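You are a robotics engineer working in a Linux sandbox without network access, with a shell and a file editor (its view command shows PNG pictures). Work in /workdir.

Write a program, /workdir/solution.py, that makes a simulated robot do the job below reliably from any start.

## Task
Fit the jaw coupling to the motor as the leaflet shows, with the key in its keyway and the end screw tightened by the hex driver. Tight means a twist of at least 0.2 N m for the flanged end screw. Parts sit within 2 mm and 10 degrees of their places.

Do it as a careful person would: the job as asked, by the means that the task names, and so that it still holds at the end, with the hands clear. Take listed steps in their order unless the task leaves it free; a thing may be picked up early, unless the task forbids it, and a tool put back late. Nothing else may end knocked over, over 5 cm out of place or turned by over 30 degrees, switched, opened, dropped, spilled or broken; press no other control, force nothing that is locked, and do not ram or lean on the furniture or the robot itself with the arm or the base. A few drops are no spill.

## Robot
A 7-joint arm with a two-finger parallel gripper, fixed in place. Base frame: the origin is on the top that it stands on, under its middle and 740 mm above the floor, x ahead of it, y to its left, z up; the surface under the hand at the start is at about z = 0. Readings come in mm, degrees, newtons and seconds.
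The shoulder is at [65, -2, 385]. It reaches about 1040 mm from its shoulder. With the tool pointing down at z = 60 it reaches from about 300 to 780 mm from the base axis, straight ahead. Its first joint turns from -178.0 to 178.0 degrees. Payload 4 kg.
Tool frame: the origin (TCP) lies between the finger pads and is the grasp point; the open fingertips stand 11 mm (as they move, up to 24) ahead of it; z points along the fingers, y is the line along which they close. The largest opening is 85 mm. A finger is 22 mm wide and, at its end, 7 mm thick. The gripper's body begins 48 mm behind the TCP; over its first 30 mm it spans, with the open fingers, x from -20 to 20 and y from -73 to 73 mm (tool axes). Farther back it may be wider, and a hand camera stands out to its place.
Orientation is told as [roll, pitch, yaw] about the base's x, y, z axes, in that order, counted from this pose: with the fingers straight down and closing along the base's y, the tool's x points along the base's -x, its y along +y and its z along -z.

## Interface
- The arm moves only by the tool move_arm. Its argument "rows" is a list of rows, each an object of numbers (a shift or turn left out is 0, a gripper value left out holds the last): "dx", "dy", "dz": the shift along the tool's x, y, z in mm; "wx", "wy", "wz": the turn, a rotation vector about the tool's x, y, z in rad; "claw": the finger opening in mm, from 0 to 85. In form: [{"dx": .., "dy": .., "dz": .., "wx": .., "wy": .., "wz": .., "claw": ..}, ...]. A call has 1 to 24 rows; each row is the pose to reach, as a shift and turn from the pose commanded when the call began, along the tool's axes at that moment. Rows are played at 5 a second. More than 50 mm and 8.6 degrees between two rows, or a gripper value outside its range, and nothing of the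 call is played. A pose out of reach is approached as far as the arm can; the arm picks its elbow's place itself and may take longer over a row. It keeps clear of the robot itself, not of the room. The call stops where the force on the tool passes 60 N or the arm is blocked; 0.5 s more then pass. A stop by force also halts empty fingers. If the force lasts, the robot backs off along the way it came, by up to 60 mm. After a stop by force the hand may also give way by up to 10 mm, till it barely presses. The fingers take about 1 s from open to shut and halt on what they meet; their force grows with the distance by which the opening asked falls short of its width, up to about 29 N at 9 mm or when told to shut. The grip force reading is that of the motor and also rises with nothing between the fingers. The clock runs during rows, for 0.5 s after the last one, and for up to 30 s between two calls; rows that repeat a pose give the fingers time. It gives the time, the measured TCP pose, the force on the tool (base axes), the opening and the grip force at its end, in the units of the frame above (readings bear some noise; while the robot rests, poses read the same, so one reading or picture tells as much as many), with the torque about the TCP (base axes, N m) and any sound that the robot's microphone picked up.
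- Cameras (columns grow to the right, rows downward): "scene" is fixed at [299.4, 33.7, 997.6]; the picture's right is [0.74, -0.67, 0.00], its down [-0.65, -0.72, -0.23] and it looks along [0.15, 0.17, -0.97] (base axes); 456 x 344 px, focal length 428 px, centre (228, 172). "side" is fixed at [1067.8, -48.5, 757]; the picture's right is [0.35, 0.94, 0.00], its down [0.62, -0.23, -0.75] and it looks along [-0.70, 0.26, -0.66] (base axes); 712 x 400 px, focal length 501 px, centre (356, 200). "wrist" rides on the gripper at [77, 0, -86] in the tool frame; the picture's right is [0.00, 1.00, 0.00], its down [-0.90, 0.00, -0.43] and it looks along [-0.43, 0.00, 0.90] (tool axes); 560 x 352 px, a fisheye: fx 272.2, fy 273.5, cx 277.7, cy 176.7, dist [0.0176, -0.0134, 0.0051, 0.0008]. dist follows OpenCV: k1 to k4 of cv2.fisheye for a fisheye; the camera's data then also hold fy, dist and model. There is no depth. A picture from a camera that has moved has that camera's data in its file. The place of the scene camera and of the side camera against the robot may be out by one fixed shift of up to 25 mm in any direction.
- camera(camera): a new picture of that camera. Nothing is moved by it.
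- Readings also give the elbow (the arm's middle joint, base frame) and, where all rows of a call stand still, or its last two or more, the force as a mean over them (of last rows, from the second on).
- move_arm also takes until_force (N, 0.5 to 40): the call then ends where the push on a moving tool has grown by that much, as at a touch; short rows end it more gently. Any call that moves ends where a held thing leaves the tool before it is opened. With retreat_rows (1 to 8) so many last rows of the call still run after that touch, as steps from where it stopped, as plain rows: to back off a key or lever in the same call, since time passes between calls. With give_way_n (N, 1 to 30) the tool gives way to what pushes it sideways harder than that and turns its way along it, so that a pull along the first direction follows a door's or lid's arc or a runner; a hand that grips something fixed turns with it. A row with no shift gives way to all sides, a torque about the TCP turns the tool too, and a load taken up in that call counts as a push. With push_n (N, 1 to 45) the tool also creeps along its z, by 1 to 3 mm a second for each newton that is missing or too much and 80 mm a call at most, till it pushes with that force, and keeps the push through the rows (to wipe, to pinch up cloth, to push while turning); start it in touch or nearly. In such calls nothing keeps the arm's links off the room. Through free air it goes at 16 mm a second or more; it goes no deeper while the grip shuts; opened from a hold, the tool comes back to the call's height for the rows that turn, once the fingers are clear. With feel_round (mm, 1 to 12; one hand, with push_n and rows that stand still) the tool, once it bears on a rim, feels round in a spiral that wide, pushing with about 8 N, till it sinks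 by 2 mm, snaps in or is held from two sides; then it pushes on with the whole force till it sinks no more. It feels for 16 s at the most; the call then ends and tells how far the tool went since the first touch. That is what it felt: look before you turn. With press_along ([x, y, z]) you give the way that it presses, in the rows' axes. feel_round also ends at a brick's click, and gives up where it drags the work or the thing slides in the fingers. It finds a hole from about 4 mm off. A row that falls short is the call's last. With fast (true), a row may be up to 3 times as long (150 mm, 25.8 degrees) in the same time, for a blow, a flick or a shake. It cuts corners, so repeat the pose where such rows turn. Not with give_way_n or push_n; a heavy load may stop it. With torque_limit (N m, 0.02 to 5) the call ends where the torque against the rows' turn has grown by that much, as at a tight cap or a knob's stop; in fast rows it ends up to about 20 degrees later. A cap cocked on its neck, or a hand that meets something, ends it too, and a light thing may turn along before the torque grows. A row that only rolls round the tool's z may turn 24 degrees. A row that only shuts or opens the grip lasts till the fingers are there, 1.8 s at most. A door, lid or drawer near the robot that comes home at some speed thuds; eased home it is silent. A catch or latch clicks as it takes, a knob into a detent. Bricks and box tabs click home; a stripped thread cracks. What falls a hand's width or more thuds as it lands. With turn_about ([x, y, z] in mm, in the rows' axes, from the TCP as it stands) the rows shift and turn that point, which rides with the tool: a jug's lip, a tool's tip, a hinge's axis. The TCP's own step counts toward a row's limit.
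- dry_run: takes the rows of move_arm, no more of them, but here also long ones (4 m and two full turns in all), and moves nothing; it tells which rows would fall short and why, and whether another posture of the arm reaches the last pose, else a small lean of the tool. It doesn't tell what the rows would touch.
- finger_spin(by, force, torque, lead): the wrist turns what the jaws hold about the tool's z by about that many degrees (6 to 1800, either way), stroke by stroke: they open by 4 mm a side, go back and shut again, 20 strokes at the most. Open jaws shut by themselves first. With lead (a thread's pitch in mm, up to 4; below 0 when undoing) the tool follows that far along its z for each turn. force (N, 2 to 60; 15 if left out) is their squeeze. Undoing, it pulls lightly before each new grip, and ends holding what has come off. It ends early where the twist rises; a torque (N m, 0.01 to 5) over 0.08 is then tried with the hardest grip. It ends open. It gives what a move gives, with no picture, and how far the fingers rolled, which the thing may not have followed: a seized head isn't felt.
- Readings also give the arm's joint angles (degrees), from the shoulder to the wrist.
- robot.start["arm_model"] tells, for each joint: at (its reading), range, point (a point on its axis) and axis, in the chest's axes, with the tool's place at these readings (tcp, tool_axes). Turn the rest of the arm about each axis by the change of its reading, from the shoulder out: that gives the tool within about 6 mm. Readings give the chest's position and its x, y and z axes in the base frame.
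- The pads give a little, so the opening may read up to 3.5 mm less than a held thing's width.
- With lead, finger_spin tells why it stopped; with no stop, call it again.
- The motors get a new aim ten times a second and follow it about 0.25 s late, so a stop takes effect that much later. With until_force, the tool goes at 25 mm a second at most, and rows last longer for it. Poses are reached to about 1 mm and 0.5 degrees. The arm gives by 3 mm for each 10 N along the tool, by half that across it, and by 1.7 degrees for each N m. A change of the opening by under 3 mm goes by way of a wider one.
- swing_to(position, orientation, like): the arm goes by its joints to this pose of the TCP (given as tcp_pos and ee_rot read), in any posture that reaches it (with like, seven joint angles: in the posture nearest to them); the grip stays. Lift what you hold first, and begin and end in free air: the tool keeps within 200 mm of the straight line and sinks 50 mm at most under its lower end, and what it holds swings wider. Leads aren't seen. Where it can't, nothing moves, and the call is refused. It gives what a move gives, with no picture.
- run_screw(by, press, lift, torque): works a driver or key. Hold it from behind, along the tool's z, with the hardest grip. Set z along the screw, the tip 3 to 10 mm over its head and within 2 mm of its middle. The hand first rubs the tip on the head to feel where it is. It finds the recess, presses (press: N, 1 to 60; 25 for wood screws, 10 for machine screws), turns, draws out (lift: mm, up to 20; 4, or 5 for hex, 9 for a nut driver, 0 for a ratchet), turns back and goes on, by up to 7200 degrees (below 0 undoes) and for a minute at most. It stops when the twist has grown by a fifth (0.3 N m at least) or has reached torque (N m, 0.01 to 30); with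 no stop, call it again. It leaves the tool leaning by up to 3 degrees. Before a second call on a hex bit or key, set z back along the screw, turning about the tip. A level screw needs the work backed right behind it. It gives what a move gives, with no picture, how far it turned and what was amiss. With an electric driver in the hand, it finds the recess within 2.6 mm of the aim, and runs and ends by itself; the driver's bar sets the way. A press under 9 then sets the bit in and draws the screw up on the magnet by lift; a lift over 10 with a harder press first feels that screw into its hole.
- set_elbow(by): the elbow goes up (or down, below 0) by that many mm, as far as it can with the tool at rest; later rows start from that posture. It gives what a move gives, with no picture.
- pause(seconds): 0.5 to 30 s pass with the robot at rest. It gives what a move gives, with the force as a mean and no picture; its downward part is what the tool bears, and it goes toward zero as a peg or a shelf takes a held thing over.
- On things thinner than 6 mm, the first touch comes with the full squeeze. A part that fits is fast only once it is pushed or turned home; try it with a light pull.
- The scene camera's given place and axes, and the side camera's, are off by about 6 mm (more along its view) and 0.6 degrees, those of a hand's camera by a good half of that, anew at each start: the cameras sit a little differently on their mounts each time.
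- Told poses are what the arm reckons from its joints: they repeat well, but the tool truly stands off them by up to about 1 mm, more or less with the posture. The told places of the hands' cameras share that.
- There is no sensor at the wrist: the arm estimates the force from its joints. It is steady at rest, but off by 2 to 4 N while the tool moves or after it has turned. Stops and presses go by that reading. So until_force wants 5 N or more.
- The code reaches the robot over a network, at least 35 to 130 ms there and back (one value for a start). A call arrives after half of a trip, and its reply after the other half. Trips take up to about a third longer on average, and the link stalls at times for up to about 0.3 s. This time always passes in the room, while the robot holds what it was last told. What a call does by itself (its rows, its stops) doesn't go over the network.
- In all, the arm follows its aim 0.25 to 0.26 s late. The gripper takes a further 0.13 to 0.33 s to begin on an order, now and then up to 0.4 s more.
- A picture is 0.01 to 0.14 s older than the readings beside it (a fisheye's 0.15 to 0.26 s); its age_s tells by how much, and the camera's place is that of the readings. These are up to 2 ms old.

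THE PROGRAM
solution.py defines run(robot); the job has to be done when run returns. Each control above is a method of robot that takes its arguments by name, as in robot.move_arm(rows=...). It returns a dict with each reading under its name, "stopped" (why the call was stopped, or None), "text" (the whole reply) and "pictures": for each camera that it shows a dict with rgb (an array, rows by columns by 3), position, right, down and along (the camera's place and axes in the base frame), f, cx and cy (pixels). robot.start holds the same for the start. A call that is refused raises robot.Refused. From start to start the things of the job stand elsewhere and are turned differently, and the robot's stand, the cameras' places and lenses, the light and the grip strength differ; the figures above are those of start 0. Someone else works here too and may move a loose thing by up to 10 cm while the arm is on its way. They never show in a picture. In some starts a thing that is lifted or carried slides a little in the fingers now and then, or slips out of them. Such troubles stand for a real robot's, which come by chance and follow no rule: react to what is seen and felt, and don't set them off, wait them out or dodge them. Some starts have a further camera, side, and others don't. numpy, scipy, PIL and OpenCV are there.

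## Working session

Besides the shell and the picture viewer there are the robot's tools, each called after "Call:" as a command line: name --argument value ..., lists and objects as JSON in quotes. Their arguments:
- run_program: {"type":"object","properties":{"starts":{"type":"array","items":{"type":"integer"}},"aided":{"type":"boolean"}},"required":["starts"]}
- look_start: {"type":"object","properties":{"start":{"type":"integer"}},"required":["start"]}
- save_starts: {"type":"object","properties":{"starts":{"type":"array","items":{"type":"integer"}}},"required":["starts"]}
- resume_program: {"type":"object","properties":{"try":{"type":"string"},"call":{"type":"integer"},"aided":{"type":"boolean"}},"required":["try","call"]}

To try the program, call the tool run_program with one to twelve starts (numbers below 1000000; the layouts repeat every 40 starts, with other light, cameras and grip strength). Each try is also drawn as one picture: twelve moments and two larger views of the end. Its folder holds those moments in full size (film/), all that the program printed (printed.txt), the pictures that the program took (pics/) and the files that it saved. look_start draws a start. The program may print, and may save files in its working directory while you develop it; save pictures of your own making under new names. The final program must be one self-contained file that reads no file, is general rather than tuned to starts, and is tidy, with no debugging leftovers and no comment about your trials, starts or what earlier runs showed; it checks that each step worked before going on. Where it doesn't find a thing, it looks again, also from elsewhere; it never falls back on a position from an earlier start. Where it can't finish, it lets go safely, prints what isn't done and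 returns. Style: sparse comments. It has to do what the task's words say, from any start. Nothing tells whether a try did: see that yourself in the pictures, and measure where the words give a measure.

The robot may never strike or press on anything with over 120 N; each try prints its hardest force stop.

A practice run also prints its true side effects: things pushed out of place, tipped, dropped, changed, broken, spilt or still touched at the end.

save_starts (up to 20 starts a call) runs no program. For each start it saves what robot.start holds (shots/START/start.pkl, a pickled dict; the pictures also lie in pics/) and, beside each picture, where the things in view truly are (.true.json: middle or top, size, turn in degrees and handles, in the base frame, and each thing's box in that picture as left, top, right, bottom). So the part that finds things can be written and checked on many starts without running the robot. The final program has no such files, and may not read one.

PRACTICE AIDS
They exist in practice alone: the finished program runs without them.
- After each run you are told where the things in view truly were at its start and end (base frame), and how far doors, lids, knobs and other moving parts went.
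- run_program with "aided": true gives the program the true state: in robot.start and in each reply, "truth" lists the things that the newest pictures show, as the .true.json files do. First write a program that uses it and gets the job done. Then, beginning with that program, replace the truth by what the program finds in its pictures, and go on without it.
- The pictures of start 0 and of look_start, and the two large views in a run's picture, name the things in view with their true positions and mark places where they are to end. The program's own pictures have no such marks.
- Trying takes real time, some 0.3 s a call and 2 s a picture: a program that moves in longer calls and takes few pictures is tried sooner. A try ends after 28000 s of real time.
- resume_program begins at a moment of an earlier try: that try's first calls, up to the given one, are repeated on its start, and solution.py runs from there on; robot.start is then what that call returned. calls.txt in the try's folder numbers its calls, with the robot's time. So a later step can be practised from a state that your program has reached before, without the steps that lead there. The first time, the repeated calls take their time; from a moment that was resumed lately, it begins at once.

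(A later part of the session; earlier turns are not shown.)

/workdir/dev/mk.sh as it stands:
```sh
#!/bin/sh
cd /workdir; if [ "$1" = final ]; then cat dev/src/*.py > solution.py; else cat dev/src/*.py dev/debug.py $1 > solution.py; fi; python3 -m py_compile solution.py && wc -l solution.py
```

View /tmp/m1.png

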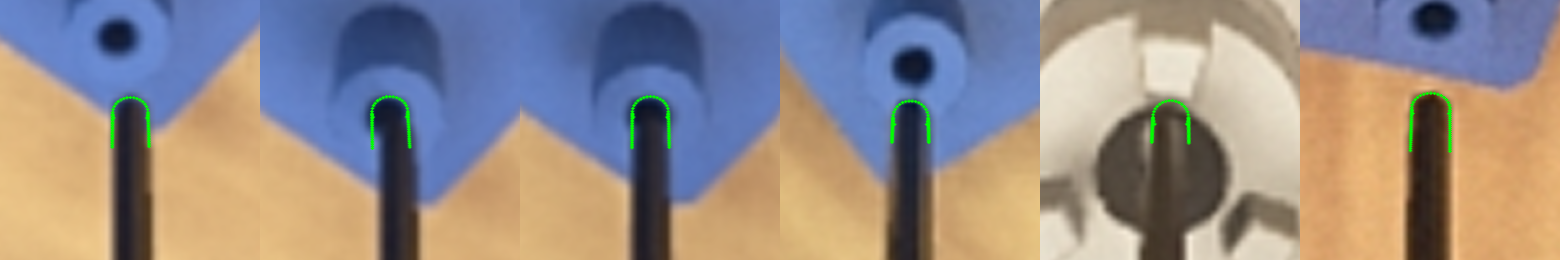

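```bash
cd /workdir/dev; ./mk.sh; wc -l src/*; cat src/0_*.py src/1_*.py src/2_*.py
```

```text
1622 solution.py
   82 src/0_head.py
  125 src/1_shape.py
  114 src/2_things.py
  180 src/3_view.py
  197 src/4_find.py
  152 src/5_arm.py
  134 src/6_bench.py
  228 src/7_hands.py
   99 src/8_job.py
  230 src/9_screw.py
 1541 total
"""Fits a jaw coupling to a motor: hub, key, end screw, spider, pump hub. Units: mm, degrees, N."""
from dataclasses import dataclass
from functools import lru_cache
from itertools import islice, product
from typing import Callable

import cv2
import numpy as np
from scipy.optimize import least_squares
from scipy.spatial import ConvexHull
from scipy.spatial.transform import Rotation

X, Y, Z = np.eye(3)
inv = np.linalg.inv
norm = np.linalg.norm


class Trouble(Exception):
    """A step did not work."""


# ---------------------------------------------------------------- geometry

def wrap(angle, period=360):
    return (angle + period / 2) % period - period / 2


def heading(v):
    return np.degrees(np.arctan2(v[1], v[0]))


def radial(angle):
    a = np.radians(angle)
    return np.stack([np.cos(a), np.sin(a), 0 * a], -1)


def shift(x=0.0, y=0.0, z=0.0):
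    T = np.eye(4)
    T[:3, 3] = x, y, z
    return T


def turn(axis, angle):
    T = np.eye(4)
    T[:3, :3] = cv2.Rodrigues(np.asarray(axis, float) * np.radians(angle))[0]
    return T


def upright(x, y, z=0.0, yaw=0.0):
    return shift(x, y, z) @ turn(Z, yaw)


def nudge(x):
    return shift(*x[:3]) @ turn(x[3:6], 1)


def apply(T, points):
    return np.asarray(points, float) @ T[:3, :3].T + T[:3, 3]


def angle_between(a, b):
    return np.degrees(np.arccos(np.clip(a @ b / (norm(a) * norm(b)), -1, 1)))


def turned(A, B):
    return np.degrees(Rotation.from_matrix(A[:3, :3].T @ B[:3, :3]).magnitude())


def hand_frame(pose):
    """pose is x, y, z, yaw, tilt. The fingers close level; a positive tilt lowers the camera's side."""
    return upright(*pose[:4]) @ turn(Y, 180 - pose[4])


def hand_pose(T):
    yaw = heading(T[:3, 1]) - 90
    return np.r_[T[:3, 3], yaw, np.degrees(np.arctan2(T[:3, 2] @ radial(yaw), -T[2, 2]))]


def fingertip(width):
    """How far the fingertips stand ahead of the TCP."""
    return np.sqrt(57.15 ** 2 - (width / 2 - 5) ** 2) - 32.1


# ---------------------------------------------------------------- shapes

def box(x0, x1, y0, y1):
    return np.array([(x1, y1), (x0, y1), (x0, y0), (x1, y0)], float)


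def square(half):
    return box(-half, half, -half, half)


def polygon(radius, corners, start=0.0):
    return radius * radial(start + np.arange(corners) * 360 / corners)[:, :2]


def rotated(outline, angle):
    return np.asarray(outline, float) @ turn(Z, angle)[:2, :2].T


def at_height(outline, z):
    return np.c_[outline, np.full(len(outline), z)]


class Shape:
    """Convex pieces for hiding and for clearance, and the edges that show in a picture."""

    def __init__(self, spacing):
        self.spacing = spacing
        self.hulls, self.pieces, self.rounds = [], [], []
        self.points, self.edges = np.zeros((0, 3)), np.zeros((0, 6))

    def _along(self, a, b):
        a, b = np.array(a, float), np.array(b, float)
        n = int(norm(b - a) / self.spacing) + 1
        return np.c_[a + (b - a) * (np.arange(n)[:, None] + 1) / (n + 1), np.tile((b - a) / norm(b - a), (n, 1))]

    def edge(self, *corners):
        self.edges = np.vstack([self.edges] + [self._along(a, b) for a, b in zip(corners, corners[1:])])

    def rim(self, outline, z):
        self.edge(*at_height(np.vstack([outline, outline[:1]]), z))

    def circle(self, radius, z, start=0, end=360):
        n = int(np.radians(end - start) * max(radius / self.spacing, 1.6)) + 1
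        angles = start + (end - start) * (np.arange(n) + 0.5) / n
        self.edges = np.vstack([self.edges, np.c_[radius * radial(angles) + z * Z, radial(angles + 90)]])

    def solid(self, bottom, top):
        corners = np.vstack([bottom, top])
        self.hulls.append(np.unique(ConvexHull(corners).equations.round(4), axis=0))
        pairs = [*zip(bottom, top), *zip(corners, np.vstack([np.roll(bottom, 1, 0), np.roll(top, 1, 0)]))]
        self.pieces.append(np.vstack([corners] + [self._along(a, b)[:, :3] for a, b in pairs]))
        self.points = np.vstack(self.pieces)

    def prism(self, outline, low, high, show=''):
        """show names the edges that count in a picture: t(op), b(ottom), s(ides)."""
        self.solid(at_height(outline, low), at_height(outline, high))
        for z in [high] * ('t' in show) + [low] * ('b' in show):
            self.rim(outline, z)
        for x, y in outline if 's' in show else ():
            self.edge((x, y, low), (x, y, high))

    def disc(self, radius, low, high, show=''):
        self.prism(polygon(radius, 16), low, high)
        for z in [high] * ('t' in show) + [low] * ('b' in show):
            self.circle(radius, z)
        if 's' in show:
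            self.rounds.append((radius, low, high))

    @property
    def middle(self):
        return Z * self.points[:, 2].max() / 2

    def distance(self, points):
        return np.min([(points @ h[:, :3].T + h[:, 3]).max(1) for h in self.hulls], axis=0)

    def hides(self, points, eye, margin=-0.3):
        hidden = np.zeros(len(points), bool)
        for h in self.hulls:
            here = points @ h[:, :3].T + h[:, 3] - margin
            slope = h[:, :3] @ eye + h[:, 3] - margin - here + 1e-9
            crossing = -here / slope
            hidden |= np.where(slope < 0, crossing, 0).max(1).clip(0) < np.where(slope > 0, crossing, 1).min(1).clip(None, 1)
        return hidden

    def seen_from(self, eye):
        edges = [self.edges]
        for radius, low, high in self.rounds:
            if norm(eye[:2]) > radius + 1:
                half = np.degrees(np.arccos(radius / norm(eye[:2])))
                for foot in radius * radial(heading(eye) + np.array([-half, half])):
                    edges.append(self._along(foot + low * Z, foot + high * Z))
        edges = np.vstack(edges)
        return edges[~self.hides(edges[:, :3], eye)]


def clearance(shape, T, others):
    """The least distance, up to 30, between the shape at T and the others."""
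    points, gap = apply(T, shape.points), 30.0
    for other, place in others:
        local = apply(inv(place), points)
        local = local[((local > other.points.min(0) - 45) & (local < other.points.max(0) + 45)).all(1)]
        if len(local):
            gap = min(gap, other.distance(local).min(), shape.distance(apply(inv(T) @ place, other.points)).min())
    return gap


@lru_cache(maxsize=None)
def hand_shape(width):
    s = Shape(9)
    pad, tip = width / 2, fingertip(width)
    for side in (1, -1):
        def slab(half, *outline):
            s.solid(*([(x, side * y, z) for y, z in outline] for x in (-half, half)))

        slab(11, (pad, tip), (pad + 7, tip), (pad + 7, tip - 38), (pad, tip - 38))
        slab(11, (pad + 7, tip - 6), (pad + 13, tip - 9), (pad + 14, tip - 38), (pad + 7, tip - 38))
        slab(20, (pad + 1, tip - 38), (pad + 27, tip - 36), (max(pad + 31, 60), tip - 55), (73 - (85 - width) * 0.1, -62),
             (73 - (85 - width) * 0.1, -100), (6, -100), (6, -72))
    s.disc(45, -140, -75)
    s.disc(48, -350, -135)
    s.prism(box(40, 108, -17, 17), -125, -76)
    s.prism(box(35, 80, -47, 47), -190, -140)
    return s


# ---------------------------------------------------------------- the things, each upright on z = 0

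SHAFT_TOP = 143.5


def motor_shape():
    """The keyway faces -y, away from the terminal box."""
    s = Shape(4)
    s.prism(square(65.4), 0, 6, 't')
    s.disc(50, 6, 96)
    s.prism(box(-25, 25, 44, 72), 36, 79)
    s.prism(square(48.2), 95, 112, 't')
    s.prism(square(44.25), 112, 116.1, 't')
    s.disc(30.2, 116, 116.9, 't')
    s.disc(9.5, 117, SHAFT_TOP)
    s.circle(9.5, SHAFT_TOP, -60, 240)
    s.circle(3.2, SHAFT_TOP)
    return s


def add_jaws(s, first, root, end):
    """Three jaws that reach from the height root to the height end."""
    for k in range(3):
        middle = first + 120 * k
        corners = np.vstack([27.5 * radial(middle + np.array([-14, 14])), 17 * radial(middle + np.array([14, -14]))])
        s.prism(corners[:, :2], min(root, end), max(root, end), 's')
        s.edge(*(corners[[1, 2, 3, 0]] + end * Z))
        s.circle(27.3, end, middle - 13, middle + 13)
        s.circle(27.4, root, middle + 14, middle + 106)


def hub_shape():
    s = Shape(2)
    s.disc(27.5, 0, 25, 'bs')
    s.circle(9.8, 25, -65, 245)
    s.edge(*at_height([(3.6, -9.2), (3.6, -12.7), (-3.6, -12.7), (-3.6, -9.2)], 25))
    add_jaws(s, 90, 25, 39)
    return s


def pump_hub_shape():
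    s = Shape(2)
    s.disc(27.5, 14, 39, 'ts')
    s.circle(8.5, 39)
    add_jaws(s, 30, 14, 0)
    return s


def spider_shape():
    s = Shape(2)
    s.disc(15.2, 0, 15)
    s.circle(12.7, 15)
    arm = [(14.8, -3.8), (20.5, -5.0), (26.2, -4.8), (26.2, 4.8), (20.5, 5.0), (14.8, 3.8)]
    for k in range(6):
        s.prism(rotated(arm, 60 * k), 0, 15)
        for z in (0, 15):
            s.edge(*at_height(rotated(arm, 60 * k), z))
    return s


def key_shape():
    s = Shape(1.2)
    s.prism(square(3), 0, 24, 'tbs')
    return s


def screw_shape():
    s = Shape(1.5)
    s.disc(3, 0, 15, 'bs')
    s.disc(12, 15, 16.5, 't')
    s.disc(5, 16.5, 22.5, 'ts')
    s.circle(2.7, 22.5)
    return s


def driver_shape():
    s = Shape(2)
    s.disc(2.7, 0, 70, 'bs')
    s.disc(11.8, 76, 130, 's')
    s.disc(9.2, 70, 134, 'tb')
    return s


def stand_shape():
    s = Shape(3)
    s.prism(box(-135, 25, -22.5, 22.5), 0, 12, 't')
    s.disc(8.5, 12, 34, 'ts')
    return s


def leaflet_shape():
    """A card that leans back toward +y."""
    s = Shape(12)
    s.solid(*([(x, -97, 0), (x, 97, 0), (x, 46, 268)] for x in (-210, 210)))
    s.edge((-210, 48, 265), (-210, -96, 5), (210, -96, 5), (210, 48, 265))
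    return s


def plinth_shape():
    """The robot's own base plate and camera pole."""
    s = Shape(12)
    s.prism(box(-95, 118, -180, 220), 66, 100)
    s.prism(polygon(32, 8) + [-55, 190], 100, 700)
    s.prism(polygon(55, 8) + [60, 0], 100, 400)
    return s


MOTOR, LEAFLET, PLINTH, STAND = motor_shape(), leaflet_shape(), plinth_shape(), stand_shape()
HUB, KEY, SCREW, SPIDER, PUMP, DRIVER = hub_shape(), key_shape(), screw_shape(), spider_shape(), pump_hub_shape(), driver_shape()
DRIVER_TIP = Shape(0.5)
DRIVER_TIP.disc(2.6, 0, 10, 'bs')
ELBOW_ROOM = Shape(12)
ELBOW_ROOM.solid(at_height(polygon(55, 12), 0), at_height(polygon(115, 12), 100))
```

```bash
cd /workdir/dev; cat src/3_*.py src/4_*.py
```

```text
# ---------------------------------------------------------------- pictures

class View:
    """One picture of the wrist camera, with the hand's pose and opening at that moment."""

    def __init__(self, picture, hand, width, mount):
        self.hand, self.width = hand, width
        axes = np.array([picture['right'], picture['down'], picture['along']], float).T
        u, _, vt = np.linalg.svd(axes)
        self.told = shift(*picture['position'])
        self.told[:3, :3] = u @ vt
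        self.remount(mount)
        self.focal = np.array([picture['f'], picture.get('fy', picture['f'])])
        self.centre = np.array([picture['cx'], picture['cy']])
        self.dist = picture.get('dist') if picture.get('model') == 'fisheye' else None
        rgb = np.asarray(picture['rgb'], np.float32)
        rgb = cv2.GaussianBlur(rgb, (0, 0), 0.7)
        self.planes = rgb @ np.float32([[0.33, 0.33, 0.33], [0, 1, -1], [0.8, -0.8, 0]]).T
        self.light = cv2.GaussianBlur(self.planes[..., 0], (0, 0), 2) + 40
        gx, gy = (cv2.Sobel(self.planes, -1, *d, scale=1 / 8) / self.light[..., None] for d in ((1, 0), (0, 1)))
        self.tensor = np.dstack([(gx * gx).sum(2), (gx * gy).sum(2), (gy * gy).sum(2)])
        self.colours = self._colours(np.log(rgb + 12))
        around = cv2.medianBlur(rgb.round().astype(np.uint8), 17) + np.float32(12)
        self.colours['speck'] = (norm(np.log((rgb + 12) / around), axis=2) / 0.3).clip(0, 1)
        self.clear = self._clear()

    def remount(self, mount):
        self.camera = self.told @ nudge(mount)
        self.eye = self.camera[:3, 3]

    def project(self, points):
        q = (np.asarray(points, float) - self.eye) @ self.camera[:3, :3]
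        r = np.hypot(q[..., 0], q[..., 1]) + 1e-9
        t = np.arctan2(r, q[..., 2])
        if self.dist is None:
            d = np.tan(np.minimum(t, 1.5))
        else:
            d = t * np.polyval([*self.dist[::-1], 1], np.minimum(t, 1.3) ** 2)
        return q[..., :2] * (d / r)[..., None] * self.focal + self.centre

    @staticmethod
    def _colours(log):
        """How much each pixel looks like each colour, judged against the wood of the bench."""
        red, green, blue = np.moveaxis(log, 2, 0)
        warm, yellow = red - green, green - blue
        lit = (green > 4.3) & (warm > 0.05)
        count, bins = np.histogram(yellow[lit], 50, (0.2, 0.7))
        count = np.convolve(count, [1, 2, 3, 2, 1], 'same')
        level = bins[np.flatnonzero(count >= 0.4 * count.max())[-1]] - 0.02
        wood = lit & (abs(yellow - level) < 0.05)
        if wood.sum() < 500:
            wood, level = lit, 0.36
        yellow = yellow - level
        warm, light = warm - np.median(warm[wood]), green - np.median(green[wood])

        def ramp(v, low, high):
            return np.clip((v - low) / (high - low), 0, 1).astype(np.float32)

        hot = ramp(warm, 0.18, 0.32)
        cold = ramp(-yellow, 0.42, 0.56)
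        pale = ramp(-yellow, 0.07, 0.17)
        dark = ramp(-light, 0.55, 0.85) * (1 - hot) * (1 - cold)
        return {'red': hot * ramp(warm * 0.3 - yellow, 0.0, 0.15), 'orange': hot * ramp(yellow, 0.0, 0.15), 'blue': cold,
                'dark': dark, 'grey': pale * (1 - hot) * (1 - cold),
                'wood': (1 - pale) * (1 - hot) * ramp(light, -1.1, -0.8)}

    def _clear(self):
        clear = np.zeros_like(self.light)
        cv2.circle(clear, tuple(map(int, self.centre)), int(self.focal[0]), 1, -1)
        clear[:3] = clear[-16:] = clear[:, :3] = clear[:, -3:] = 0
        return self.without(clear, [apply(self.hand, p) for p in hand_shape(round(self.width)).pieces[:6]])

    def without(self, mask, pieces):
        mask = mask.copy()
        for points in pieces:
            points = points[(points - self.eye) @ self.camera[:3, 2] > 0]
            if len(points):
                cv2.fillPoly(mask, [cv2.convexHull(self.project(points).round().astype(np.int32))], 0)
        return cv2.erode(mask, np.ones((5, 5)))

    def shows(self, uv):
        """Whether these pixels lie in the picture and beside the gripper."""
        return self.sample(self.clear, uv) > 0.99

    @staticmethod
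    def sample(image, uv):
        flat = uv.reshape(-1, 2).astype(np.float32)
        grid = np.resize(flat, (len(flat) // 1000 + 1, 1000, 2))
        out = cv2.remap(image, grid, None, cv2.INTER_LINEAR, borderMode=cv2.BORDER_REPLICATE)
        return out.reshape(-1, *image.shape[2:])[:len(flat)].reshape(*uv.shape[:-1], *image.shape[2:])

    def trace(self, edges, T):
        """Pixels and unit normals of edges, for one pose T or a stack of them."""
        R, t = np.swapaxes(T[..., :3, :3], -1, -2), T[..., None, :3, 3]
        uv = self.project(edges[:, :3] @ R + t)
        along = self.project((edges[:, :3] + 0.2 * edges[:, 3:]) @ R + t) - uv
        return uv, along[..., ::-1] * [-1, 1] / (norm(along, axis=-1, keepdims=True) + 1e-9)

    def edges_of(self, shape, T, others=()):
        edges = shape.seen_from(apply(inv(T), self.eye))
        points = apply(T, edges[:, :3])
        ok = self.shows(self.project(points))
        for other, place in others:
            ok &= ~other.hides(apply(inv(place), points), apply(inv(place), self.eye))
        return edges[ok]

    def support(self, edges, T):
        """From 0 to 1 for each edge point: how clearly the picture has an edge there, running that way."""
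        uv, n = self.trace(edges, T)
        xx, xy, yy = np.moveaxis(self.sample(self.tensor, uv), -1, 0)
        across = xx * n[..., 0] ** 2 + 2 * xy * n[..., 0] * n[..., 1] + yy * n[..., 1] ** 2
        clean = (2 * across - xx - yy).clip(0) ** 2 / (xx + yy + 1e-9)
        return clean / (clean + 0.022 ** 2)

    def match(self, edges, T, reach):
        """The picture's edge nearest to each edge point: its pixel, normal and weight."""
        uv, n = self.trace(edges, T)
        steps = np.arange(-reach - 1, reach + 1.1, 0.25)
        lines = uv[:, None] + steps[:, None] * n[:, None]
        profile = sum(self.sample(self.planes, lines + k * n[:, None, ::-1] * [1, -1]) for k in (-1, 0, 1)) / 3
        slope = norm(profile[:, 4:] - profile[:, :-4], axis=2) / self.sample(self.light, uv)[:, None]
        middle, steps = slope[:, 2:-2], steps[4:-4]
        peak = (middle >= slope[:, 1:-3]) & (middle >= slope[:, 3:-1])
        value = peak * np.sqrt(middle) * np.exp(-0.5 * (steps / reach) ** 2)
        best, rows = value.argmax(1), np.arange(len(uv))
        left, top, right = (slope[rows, best + k] for k in (0, 2, 4))
        offset = steps[best] + (0.25 * (right - left) / (2 * top - left - right + 1e-6)).clip(-0.25, 0.25)
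        return uv + offset[:, None] * n, n, (value[rows, best] > 0) * ((top - 0.012) / 0.04).clip(0, 1)


def fit(shape, views, place, spread, reaches=(3, 2, 1.5, 1.2), others=()):
    """The parameters x, near zero by about spread, for which the shape at place(x, view) lies on the views' edges."""
    spread = np.array(spread, float)
    x = np.zeros(len(spread))
    for reach in reaches:
        seen = [(v, e, v.match(e, place(x, v), reach)) for v in views if len(e := v.edges_of(shape, place(x, v), others))]
        if not seen:
            break

        def misses(x):
            return np.concatenate([((v.project(apply(place(x, v), e[:, :3])) - m[0]) * m[1]).sum(1) for v, e, m in seen])

        r = misses(x)
        trust = np.concatenate([m[2] * 40 / max(m[2].sum(), 40) for _, _, m in seen])
        J = np.stack([misses(x + d) - r for d in np.eye(len(x)) * 0.01], 1) / 0.01
        for _ in range(4):
            w = trust / (1 + (r / (0.4 * reach)) ** 2) ** 2
            step = np.linalg.solve(J.T @ (J * w[:, None]) + np.diag(spread ** -2), -J.T @ (w * r) - x / spread ** 2)
            x, r = x + step, r + J @ step
    return x


def agreement(shape, views, poses, others=()):
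    """The mean support of the shape's edges, for each of a stack of poses that are all near the first."""
    total, count = np.zeros(len(poses)), 0
    for v in views:
        edges = v.edges_of(shape, poses[0], others)
        if len(edges):
            total, count = total + v.support(edges, poses).sum(1), count + len(edges)
    return total / max(count, 8)


def scan(shape, views, T, span, step, yaws=(0,), others=()):
    """The best of the poses on a level grid round T and at those turns about the vertical, with its agreement."""
    ticks = np.r_[0, np.arange(step, span + 1e-6, step), -np.arange(step, span + 1e-6, step)]
    best = (-1, T)
    for yaw in yaws:
        poses = np.tile(turn(Z, yaw) @ T, (len(ticks) ** 2, 1, 1))
        poses[:, :3, 3] = T[:3, 3] + [(x, y, 0) for x, y in product(ticks, ticks)]
        score = agreement(shape, views, poses, others)
        if score.max() > best[0]:
            best = score.max(), poses[score.argmax()]
    return best


def slid(T, x, y, yaw=0.0, z=0.0):
    """T moved along the bench and turned about its own upright."""
    return upright(*(T[:3, 3] + [x, y, z]), yaw) @ shift(*-T[:3, 3]) @ T



# ---------------------------------------------------------------- finding things

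class Plan:
    """A patch of the bench seen from above: what the views show on level planes over it, known things left out."""

    def __init__(self, views, centre, half, step, others=()):
        self.views, self.step = views, step
        ticks = np.arange(-half, half + step / 2, step)
        self.xy = np.stack(np.meshgrid(ticks, ticks), -1) + centre[:2]
        self.masks = [v.without(v.clear, [apply(T, p) for shape, T in others for p in shape.pieces]) for v in views]
        self.pixels = {}

    def mean(self, colour, z, kernel):
        """The mean of a colour under the kernel round each spot, over the views that show it."""
        if z not in self.pixels:
            points = np.dstack([self.xy, np.full(self.xy.shape[:2], z)])
            pixels = [v.project(points).astype(np.float32) for v in self.views]
            self.pixels[z] = [(uv, View.sample(mask, uv)) for mask, uv in zip(self.masks, pixels)]
        total = sum(View.sample(v.colours[colour], uv) * ok for v, (uv, ok) in zip(self.views, self.pixels[z]))
        count = sum(ok for _, ok in self.pixels[z])
        kernel = (kernel / kernel.sum()).astype(np.float32)
        total, count = (cv2.filter2D(a, -1, kernel, borderType=cv2.BORDER_CONSTANT) for a in (total, count))
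        return total.clip(0) / np.maximum(count, 0.2 * len(self.views) + 0.4)

    def offsets(self, reach):
        n = int(reach / self.step) + 1
        return np.mgrid[-n:n + 1, -n:n + 1][::-1].transpose(1, 2, 0) * self.step

    def ring(self, colour, z, inner, outer):
        r = norm(self.offsets(outer), axis=-1)
        return self.mean(colour, z, (r >= inner) & (r <= outer))

    def patch(self, colour, z, outline, yaw):
        local = rotated(self.offsets(norm(outline, axis=1).max()), -yaw)
        return self.mean(colour, z, ((local >= outline.min(0)) & (local <= outline.max(0))).all(-1))

    def peaks(self, score, apart, least, most=4):
        score, found = score.copy(), []
        while len(found) < most and score.max() > least:
            at = np.unravel_index(score.argmax(), score.shape)
            found.append((float(score[at]), self.xy[at]))
            score[norm(self.xy - self.xy[at], axis=-1) < apart] = 0
        return found


def motor_spots(views, centre):
    plan = Plan(views, centre, 450, 5)
    score = plan.ring('grey', 116, 0, 44) * (1 - plan.ring('wood', 8, 0, 58)) * plan.ring('wood', 50, 105, 130) ** 2
    return plan.peaks(score, 80, 0.25)


def find_leaflet(views, centre, others):
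    plan, best = Plan(views, centre, 600, 8, others), (0.3, None)
    for yaw in range(0, 360, 6):
        card = plan.patch('grey', 0, box(-205, 205, -90, -40), yaw) * plan.patch('grey', 100, box(-205, 205, -45, -20), yaw)
        beside = sum(plan.patch('wood', 0, box(x - 20, x + 20, -110, -60), yaw) for x in (-240, 240))
        score = card * plan.patch('wood', 0, box(-205, 205, -135, -103), yaw) * (beside + 0.5) / 2.5
        for value, xy in plan.peaks(score, 1, best[0], 1):
            best = value, upright(*xy, 0, yaw)
    T = best[1]
    return None if T is None else slid(T, *fit(LEAFLET, views, lambda x, v: slid(T, *x), [8, 8, 3], (8, 5, 3, 2), others))


def find_stand(views, centre, others):
    plan, best = Plan(views, centre, 440, 4, others), (0.35, None)
    for yaw in range(0, 360, 6):
        block = plan.patch('blue', 12, box(-133, 23, -20, 20), yaw) - plan.patch('blue', 12, box(-150, 40, -37, 37), yaw) / 2
        score = block * (1 + plan.ring('blue', 34, 0, 8) / 4 + plan.ring('orange', 110, 0, 10) / 2)
        for value, xy in plan.peaks(score, 1, best[0], 1):
            best = value, upright(*xy, 0, yaw)
    if best[1] is None:
        return None
    T = scan(STAND, views, best[1], 6, 1.5, (-4, -2, 0, 2, 4), others)[1]
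    return slid(T, *fit(STAND, views, lambda x, v: slid(T, *x), [3, 3, 2], others=others))


def calibrate(views, motor):
    """The error of the camera's mounting, and the motor's pose, that bring the views of the motor into accord."""
    def place(x, v):
        return v.camera @ inv(v.told @ nudge(x[:6])) @ slid(motor, *x[6:])

    points, spread = MOTOR.edges[::10, :3], np.array([4, 4, 4, 0.5, 0.5, 0.5, 9, 9, 3])
    near = [(v, v.project(apply(scan(MOTOR, [v], motor, 12, 1)[1], points))) for v in views[:5]]
    rough = least_squares(lambda x: np.r_[np.ravel([v.project(apply(place(x, v), points)) - uv for v, uv in near]) / 10, x / spread],
                          np.zeros(9)).x
    x = rough + fit(MOTOR, views, lambda x, v: place(rough + x, v), spread, (5, 3, 2, 1.5, 1.2, 1.2))
    for v in views:
        v.remount(x[:6])
    turns = [slid(motor, x[6], x[7], x[8] + a) for a in (0, 90, 180, 270)]
    terminal_box = [(side, 57, 88) for side in (-10, 0, 10)]
    return x[:6], max(turns, key=lambda T: sum(View.sample(v.colours['blue'], v.project(apply(T, terminal_box))).sum() for v in views[:5]))


def hub_look(p):
    return p.ring('grey', 25, 12, 25) * (1 - p.ring('dark', 25, 12, 25)) * p.ring('wood', 20, 38, 48)


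def key_look(p):
    standing = sum(p.ring('speck', z, 0, 2.6) for z in (6, 14, 22)) / 3 * (0.3 + p.ring('grey', 24, 0, 2.6)).clip(0, 1)
    lying = p.ring('speck', 6, 0, 2.6) * p.ring('grey', 6, 0, 2.6)
    return np.maximum(standing, lying) * (1 - p.ring('grey', 10, 14, 19)) ** 3 * p.ring('wood', 10, 14, 19)


def screw_look(p):
    return np.maximum(p.ring('grey', 14, 0, 9), p.ring('dark', 14, 0, 9)) * p.ring('wood', 14, 17, 25) ** 2


def spider_look(p):
    return 1.4 * p.ring('red', 15, 12, 24) * (1 - p.ring('red', 15, 0, 9)) * p.ring('wood', 10, 32, 42)


def pump_look(p):
    return p.ring('dark', 39, 10, 25) * p.ring('wood', 30, 40, 50)


def driver_look(p):
    return p.ring('orange', 110, 0, 9) * p.ring('orange', 85, 0, 9) * (1 - p.ring('orange', 110, 45, 60))


@dataclass(eq=False)
class Part:
    name: str
    shape: Shape
    look: Callable        # how much each spot of a Plan looks like the part
    period: int           # the turn about its axis after which it looks the same; 0 if round
    fallen: tuple         # the tilts, other than upright, at which it can rest
    grip: tuple           # height of the pinch, how far the fingertips pass it, width
    faces: range          # the directions in which the fingers may close on it
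    seat: tuple = ()      # its place on the motor: y, z
    entry: float = 0.0    # height of its foot where it meets the assembly
    release: float = 0.0  # height of its foot where the fingers let go
    ease: float = 8.0     # how much they open then


MOTOR_HUB = Part('motor hub', HUB, hub_look, 360, (90, 180), (12, 9, 54), range(15, 360, 30), (0, 119.5), 143.5, 119.5)
SHAFT_KEY = Part('key', KEY, key_look, 90, (90,), (21, 4, 6), range(0, 360, 90), (-9.4, 119), 144.5, 138.5, 3.6)
END_SCREW = Part('end screw', SCREW, screw_look, 0, (57, 141, 180), (20, 3, 9), range(0, 360, 15), (0, 135.7), 143.5, 137, 5)
COUPLING_SPIDER = Part('spider', SPIDER, spider_look, 60, (90,), (11.5, 4, 53), range(0, 360, 60), (0, 144.5), 158.5, 151.5)
PUMP_HUB = Part('pump hub', PUMP, pump_look, 120, (90, 180), (25, 9, 54), range(15, 360, 30), (0, 145), 159.5, 145)
HEX_DRIVER = Part('hex driver', DRIVER, driver_look, 0, (90,), (106, 15, 23), range(0, 360, 15))
PARTS = MOTOR_HUB, PUMP_HUB, COUPLING_SPIDER, END_SCREW, SHAFT_KEY
REVERSIBLE = SHAFT_KEY, COUPLING_SPIDER


def tilt_of(T):
    return angle_between(T[:3, 2], Z)


def grounded(shape, T):
    """T moved so that the shape rests on the bench with its middle over the origin."""
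    return shift(*-apply(T, shape.middle)[:2], -apply(T, shape.points)[:, 2].min()) @ T


def reversed_pose(shape, T):
    return T @ shift(*2 * shape.middle) @ turn(X, 180)


def refine(part, views, T, others):
    in_stand = part is HEX_DRIVER and tilt_of(T) < 20
    spread = [2, 2, 8 if part.period or 20 < tilt_of(T) < 160 else 0.01, 0.01 if in_stand else 0.6]
    return slid(T, *fit(part.shape, views, lambda x, v: slid(T, *x), spread, others=others))


def matches(part, views, xy, tilt, others):
    """How well the part, resting at that tilt near xy, agrees with the views, and its pose."""
    rest = grounded(part.shape, turn(Y, tilt))
    if part is HEX_DRIVER:
        rest = shift(-35 * (tilt > 0), 0, 4 * (tilt == 0)) @ rest
    yaws = np.arange(0, (part.period or 1) if tilt % 180 == 0 else 180 if part in REVERSIBLE else 360, 10)
    T = max((scan(part.shape, views, upright(*xy, 0, a) @ rest, 7.5, 1.5, others=others) for a in yaws), key=lambda r: r[0])[1]
    T = refine(part, views, T, others)
    return agreement(part.shape, views, T[None], others)[0], T


def locate(part, views, centre, half, others, known=None):
    """The part's pose within that distance of the centre, or None. known is its tilt, if that is not in question."""
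    rests = list(zip((0, *part.fallen), (1, 0.95, 0.85, 0.8)))
    if known is not None:
        rests = [(min((0, *part.fallen), key=lambda tilt: abs(tilt - known)), 1)]
    plan, best = Plan(views, centre, half, 2.5, others), (0.17, None)
    for likeness, xy in plan.peaks(part.look(plan), 20, 0.3, 3):
        near = sorted(views, key=lambda v: norm(v.eye[:2] - xy) - 1000 * v.shows(v.project([[*xy, 10]]))[0])[:5]
        for tilt, odds in rests:
            if likeness * odds > best[0]:
                value, T = matches(part, near, xy, tilt, others)
                best = max(best, (likeness * odds * value, T), key=lambda r: r[0])
    return best[1]


def like(part, T, old):
    """Of the poses that look the same as T, the one nearest to old."""
    same = [T @ turn(Z, a) for a in np.arange(0, 360, part.period or 2)]
    if part in REVERSIBLE:
        same += [reversed_pose(part.shape, S) for S in same]
    return min(same, key=lambda S: turned(S, old))
```

```bash
cd /workdir/dev; cat src/5_*.py src/6_*.py
```

```text
# ---------------------------------------------------------------- the arm

SHOULDER = np.array([60.0, 0.0, 385.0])
UPPER_ARM, FOREARM, HAND_LENGTH = 420.8, 314.3, 309.5
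CAMERA = np.array([77.0, 0.0, -86.0])


def posture(pose):
    """Elbow, wrist and the joint angles 1, 2, 4, 5, 6, 7 with the elbow up; None out of reach."""
    T = hand_frame(pose)
    wrist = T[:3, 3] - HAND_LENGTH * T[:3, 2]
    span = wrist - SHOULDER
    reach = norm(span)
    if not 255 < reach < 722:
        return None
    j1 = heading(span)
    out, across = radial(j1), radial(j1 + 90)
    rise = np.degrees(np.arccos((UPPER_ARM ** 2 + reach ** 2 - FOREARM ** 2) / (2 * UPPER_ARM * reach)))
    j2 = angle_between(span, Z) - rise
    elbow = SHOULDER + UPPER_ARM * (out * np.sin(np.radians(j2)) + Z * np.cos(np.radians(j2)))
    fore = (wrist - elbow) / FOREARM
    hinge = np.cross(fore, T[:3, 2]) + 1e-3 * across
    side = np.sign(hinge @ across) or 1
    hinge *= side / norm(hinge)
    j5 = np.degrees(np.arctan2(np.cross(across, hinge) @ fore, across @ hinge))
    j7 = np.degrees(np.arctan2(np.cross(hinge, T[:3, 1]) @ T[:3, 2], -hinge @ T[:3, 1]))
    joints = j1, j2, angle_between(elbow - SHOULDER, fore), j5, side * angle_between(fore, T[:3, 2]), j7
    return elbow, wrist, np.array(joints)


def reachable(pose):
    found = posture(pose)
    return found is not None and 268 < norm(found[1] - SHOULDER) < 706 and (abs(found[2]) < [105, 110, 145, 140, 112, 158]).all()


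def in_reach(pose):
    """The pose, moved level toward or away from the shoulder as far as the arm's length asks."""
    span = pose[:3] - HAND_LENGTH * hand_frame(pose)[:3, 2] - SHOULDER
    level = np.sqrt(max(np.clip(norm(span), 266, 712) ** 2 - span[2] ** 2, 1))
    return pose + np.r_[span[:2] * (level / norm(span[:2]) - 1), 0, 0, 0]


def raised(pose, by):
    return pose + [0, 0, by, 0, 0]


def to_polar(pose):
    """Radius and bearing from the shoulder, height, yaw against the bearing, tilt."""
    bearing = heading(pose[:2] - SHOULDER[:2])
    return np.array([norm(pose[:2] - SHOULDER[:2]), bearing, pose[2], wrap(pose[3] - bearing - 180), pose[4]])


def from_polar(p):
    return np.r_[(SHOULDER + p[0] * radial(p[1]))[:2], p[2], p[1] + p[3] + 180, p[4]]


def arc(a, b):
    """Poses from a to b round the shoulder, never turning the wrist through its end stop."""
    p, q = to_polar(a), to_polar(b)
    d = q - p
    length = norm([d[0], np.radians(d[1]) * max(p[0], q[0]), d[2]])
    n = int(max(length / 44, np.hypot(d[1] + d[3], d[4]) / 7.8)) + 1
    return [from_polar(p + d * i / n) for i in range(1, n + 1)]


def line(a, b, step=44):
    d = np.asarray(b, float) - a
    d[3] = wrap(d[3])
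    n = int(max(norm(d[:3]) / step, norm(d[3:]) / 7.8)) + 1
    return [a + d * i / n for i in range(1, n + 1)]


def as_rows(start, poses):
    rows, last = [], np.zeros(3)
    for pose in poses:
        T = inv(start) @ hand_frame(pose)
        short = Rotation.from_matrix(T[:3, :3]).as_rotvec()
        last = min(short, short * (1 - 2 * np.pi / max(norm(short), 1)), key=lambda w: norm(w - last))
        rows.append(dict(zip(('dx', 'dy', 'dz', 'wx', 'wy', 'wz'), np.r_[T[:3, 3], last].tolist())))
    return rows


class Arm:
    def __init__(self, robot):
        self.robot = robot
        self.mount = np.zeros(6)
        self.note(robot.start)

    def note(self, reply):
        self.T = shift(*reply['tcp_pos'])
        self.T[:3, :3] = Rotation.from_euler('xyz', reply['ee_rot'], degrees=True).as_matrix() @ np.diag([-1, 1, -1])
        self.pose = hand_pose(self.T)
        self.width, self.joints = reply['width'], np.array(reply['joint angles'])
        self.force, self.twist = np.array(reply['ft_force']), float(self.T[:3, 2] @ reply['ft_torque'])
        self.stopped = reply.get('stopped')

    def play(self, poses, claw=None, **options):
        """Runs through the poses; False if the arm was stopped or fell short."""
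        for i in range(0, len(poses), 24):
            rows, end = as_rows(self.T, poses[i:i + 24]), hand_frame(poses[i:i + 24][-1])
            if claw is not None:
                rows = [dict(row, claw=float(claw)) for row in rows]
            self.note(self.robot.move_arm(rows=rows, **options))
            if self.stopped or norm(self.T[:3, 3] - end[:3, 3]) > 15 or turned(self.T, end) > 4:
                return False
        return True

    def move(self, pose, tolerance=1.5):
        for _ in range(4):
            if norm(self.pose[:3] - pose[:3]) < tolerance and turned(self.T, hand_frame(pose)) < tolerance:
                return
            self.play(line(self.pose, pose))
        if norm(self.pose[:3] - pose[:3]) > 3:
            raise Trouble('the arm does not get to its goal')

    def rise(self, by):
        self.move(in_reach(raised(self.pose, by)))

    def feel(self, pose, force, step=1.5):
        """Goes gently toward the pose; True if it touched something on the way."""
        return not self.play(line(self.pose, pose, step), until_force=force)

    def can_follow(self, poses):
        reply = self.robot.dry_run(rows=as_rows(self.T, poses[::-(len(poses) // 24 + 1)][::-1]))
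        return 'row' not in str(reply.get('would fall short'))

    def swing(self, pose):
        j1, j2, j4, j5, j6, j7 = posture(pose)[2].tolist()
        angles = Rotation.from_matrix(hand_frame(pose)[:3, :3] @ np.diag([-1, 1, -1])).as_euler('xyz', degrees=True)
        try:
            self.note(self.robot.swing_to(position=pose[:3].tolist(), orientation=angles.tolist(), like=[j1, j2, 0, j4, j5, j6, j7]))
        except self.robot.Refused:
            return False
        return True

    def claw(self, width):
        self.note(self.robot.move_arm(rows=[{'claw': float(width)}]))

    def rest(self):
        self.note(self.robot.pause(seconds=0.5))

    def look(self):
        self.rest()
        return View(self.robot.camera(camera='wrist')['pictures']['wrist'], self.T, self.width, self.mount)


def vantage(point, distance, yaw, tilt):
    """The hand pose that shows the point at that distance in the clear part of the picture."""
    aim = CAMERA + distance * np.array([-np.sin(np.radians(13)), 0, np.cos(np.radians(13))])
    return np.r_[point - hand_frame([0, 0, 0, yaw, tilt])[:3, :3] @ aim, yaw, tilt]



# ---------------------------------------------------------------- the bench: what is where, and moving among it

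class Bench:
    def __init__(self, robot):
        self.arm = Arm(robot)
        self.where = {PLINTH: np.eye(4)}
        self.held, self.hold, self.held_width = None, None, 0.0
        self.open_wood, self.last_seen = None, {}

    def others(self, *left_out):
        return [(shape, T) for shape, T in self.where.items() if shape not in left_out]

    def gap(self, pose, width, *left_out):
        """How far the hand keeps from the things on the bench; negative if it would meet the bench itself."""
        T, hand = hand_frame(pose), hand_shape(round(width))
        lowest = [apply(T, piece)[:, 2].min() for piece in hand.pieces]
        if min(lowest) < 0.4 or min(lowest[6:]) < 8:
            return -1.0
        return clearance(hand, T, self.others(*left_out))

    def route(self, goal, width):
        def gap(pose):
            load = clearance(self.held.shape, hand_frame(pose) @ self.hold, self.others()) if self.held else 30
            return min(load, self.gap(pose, width))

        start = self.arm.pose
        tight = min(gap(start), gap(goal), 14) - 4
        for height in sorted({max(start[2], goal[2], h) for h in range(0, 500, 55)}):
            a, b = (in_reach(np.r_[p[:2], height, p[3:]]) for p in (start, goal))
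            up, over, down = ([in_reach(p) for p in leg] for leg in (line(start, a), arc(a, b), line(b, goal)))
            short = len(over) == 1
            if all(gap(p) > (tight if short else 16) for p in [a] + over) and all(gap(p) > tight for p in up + down):
                return up + over + down
        return None

    def travel(self, goal, width=None):
        """width is the opening that an empty hand takes on the way."""
        goal = in_reach(goal)
        for _ in range(3):
            path = self.route(goal, max(width or 0, self.arm.width))
            if path is None:
                break
            arrived = self.arm.play(path, claw=width)
            self.check_hold(wait=not arrived)
            if arrived:
                return
        raise Trouble('the way is blocked')

    def check_hold(self, wait=False):
        if self.held and wait:
            self.arm.rest()
        if self.held and self.arm.width < self.held_width - 3:
            part, self.held = self.held, None
            self.lose(part, self.arm.T @ self.hold)
            raise Trouble(f'the {part.name} slipped out of the fingers')

    def view_of(self, point, distance, yaw=0.0, tilt=-13.0):
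        """A picture of the point from about that distance; None if the arm cannot get there."""
        polar = to_polar(vantage(point, distance, heading(point - SHOULDER) + 180 + yaw, tilt))
        pose = in_reach(from_polar(np.clip(polar, [230, -95, 0, -150, -40], [800, 92, 500, 150, 40])))
        while self.gap(pose, 85) < 20:
            pose = in_reach(raised(pose, 30))
        path = self.route(pose, 85)
        if path is None or not self.arm.can_follow(path):
            return None
        self.travel(pose, 85)
        return self.arm.look()

    def sweep(self, centre, wide=1.0):
        bearing = heading(centre - SHOULDER)
        stops = [(out, side * 160) for side in (-1, 1) for out in (-220, -70, 80, 230)[::-side]]
        views = [self.view_of(centre * [1, 1, 0] + wide * (out * radial(bearing) + side * radial(bearing + 90)), 410) for out, side in stops]
        return [v for v in views if v]

    def find_motor(self):
        """Looks where the fixed camera aims first, then all along the bench."""
        scene = self.arm.robot.start['pictures']['scene']
        eye, along = np.array(scene['position']), np.array(scene['along'])
        aim = heading(eye - along * eye[2] / along[2] - SHOULDER)
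        self.arm.play(line(self.arm.pose, np.r_[self.arm.pose[:2], 420, self.arm.pose[3:]]), claw=85)
        any(self.arm.swing(from_polar([480, bearing, 400, 0, -13])) for bearing in (np.clip(aim, -45, 45), 0, -30))
        for bearing in (aim, 0, 40, 80, -40, -80):
            self.travel(from_polar([480, bearing, 400, 0, -13]))
            first = self.arm.look()
            for _, xy in motor_spots([first], SHOULDER + 500 * radial(bearing)):
                view = self.view_of(np.r_[xy, 125], 270)
                value, T = scan(MOTOR, [view], upright(*xy), 21, 1.5, np.arange(0, 90, 3)) if view else (0, None)
                if value > 0.45:
                    return slid(T, *fit(MOTOR, [view], lambda x, v: slid(T, *x), [3, 3, 3])), [view, first]
        raise Trouble('the motor is not to be seen')

    def survey(self):
        motor, first = self.find_motor()
        centre = motor[:3, 3]
        views = [self.view_of(centre + 125 * Z, 190, yaw, tilt) for yaw, tilt in ((-45, -10), (-135, 10), (45, 10), (135, -10))]
        views = [v for v in views if v] + first + self.sweep(centre)
        self.arm.mount, self.where[MOTOR] = calibrate(views, motor)
        self.open_wood = Plan(views, centre, 500, 10)
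        for shape, find in ((LEAFLET, find_leaflet), (STAND, find_stand)):
            self.note(shape, find(views, centre, self.others()))
        for part in (HEX_DRIVER, *PARTS):
            self.note(part.shape, locate(part, views, centre, 440, self.others()))

    def note(self, shape, T):
        if T is None:
            self.where.pop(shape, None)
        else:
            self.where[shape] = T

    def examine(self, part, spot, half):
        """Looks for the part round that spot from three sides, which also tells how it rests."""
        views = [v for yaw in (-80, 0, 80) if (v := self.view_of(spot * [1, 1, 0], 250, yaw, 12))]
        if views and part is HEX_DRIVER and (stand := find_stand(views, spot, self.others(STAND))) is not None:
            self.where[STAND] = stand
        self.note(part.shape, locate(part, views, spot, half, self.others()) if views else None)
        return part.shape in self.where

    def search(self, part):
        """Looks round where the part last was, then over the whole bench."""
        if part in self.last_seen and self.examine(part, self.last_seen[part], 160):
            return
        centre = self.where[MOTOR][:3, 3]
        for wide, half in ((1.0, 440), (1.7, 620)):
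            T = locate(part, self.sweep(centre, wide), centre, half, self.others())
            if T is not None and self.examine(part, apply(T, part.shape.middle), 70):
                return
        raise Trouble(f'the {part.name} is not to be seen')

    def lose(self, part, T):
        """Forgets the part's pose, but not that it was last at T."""
        self.last_seen[part] = apply(T, part.shape.middle)
        self.note(part.shape, None)
```

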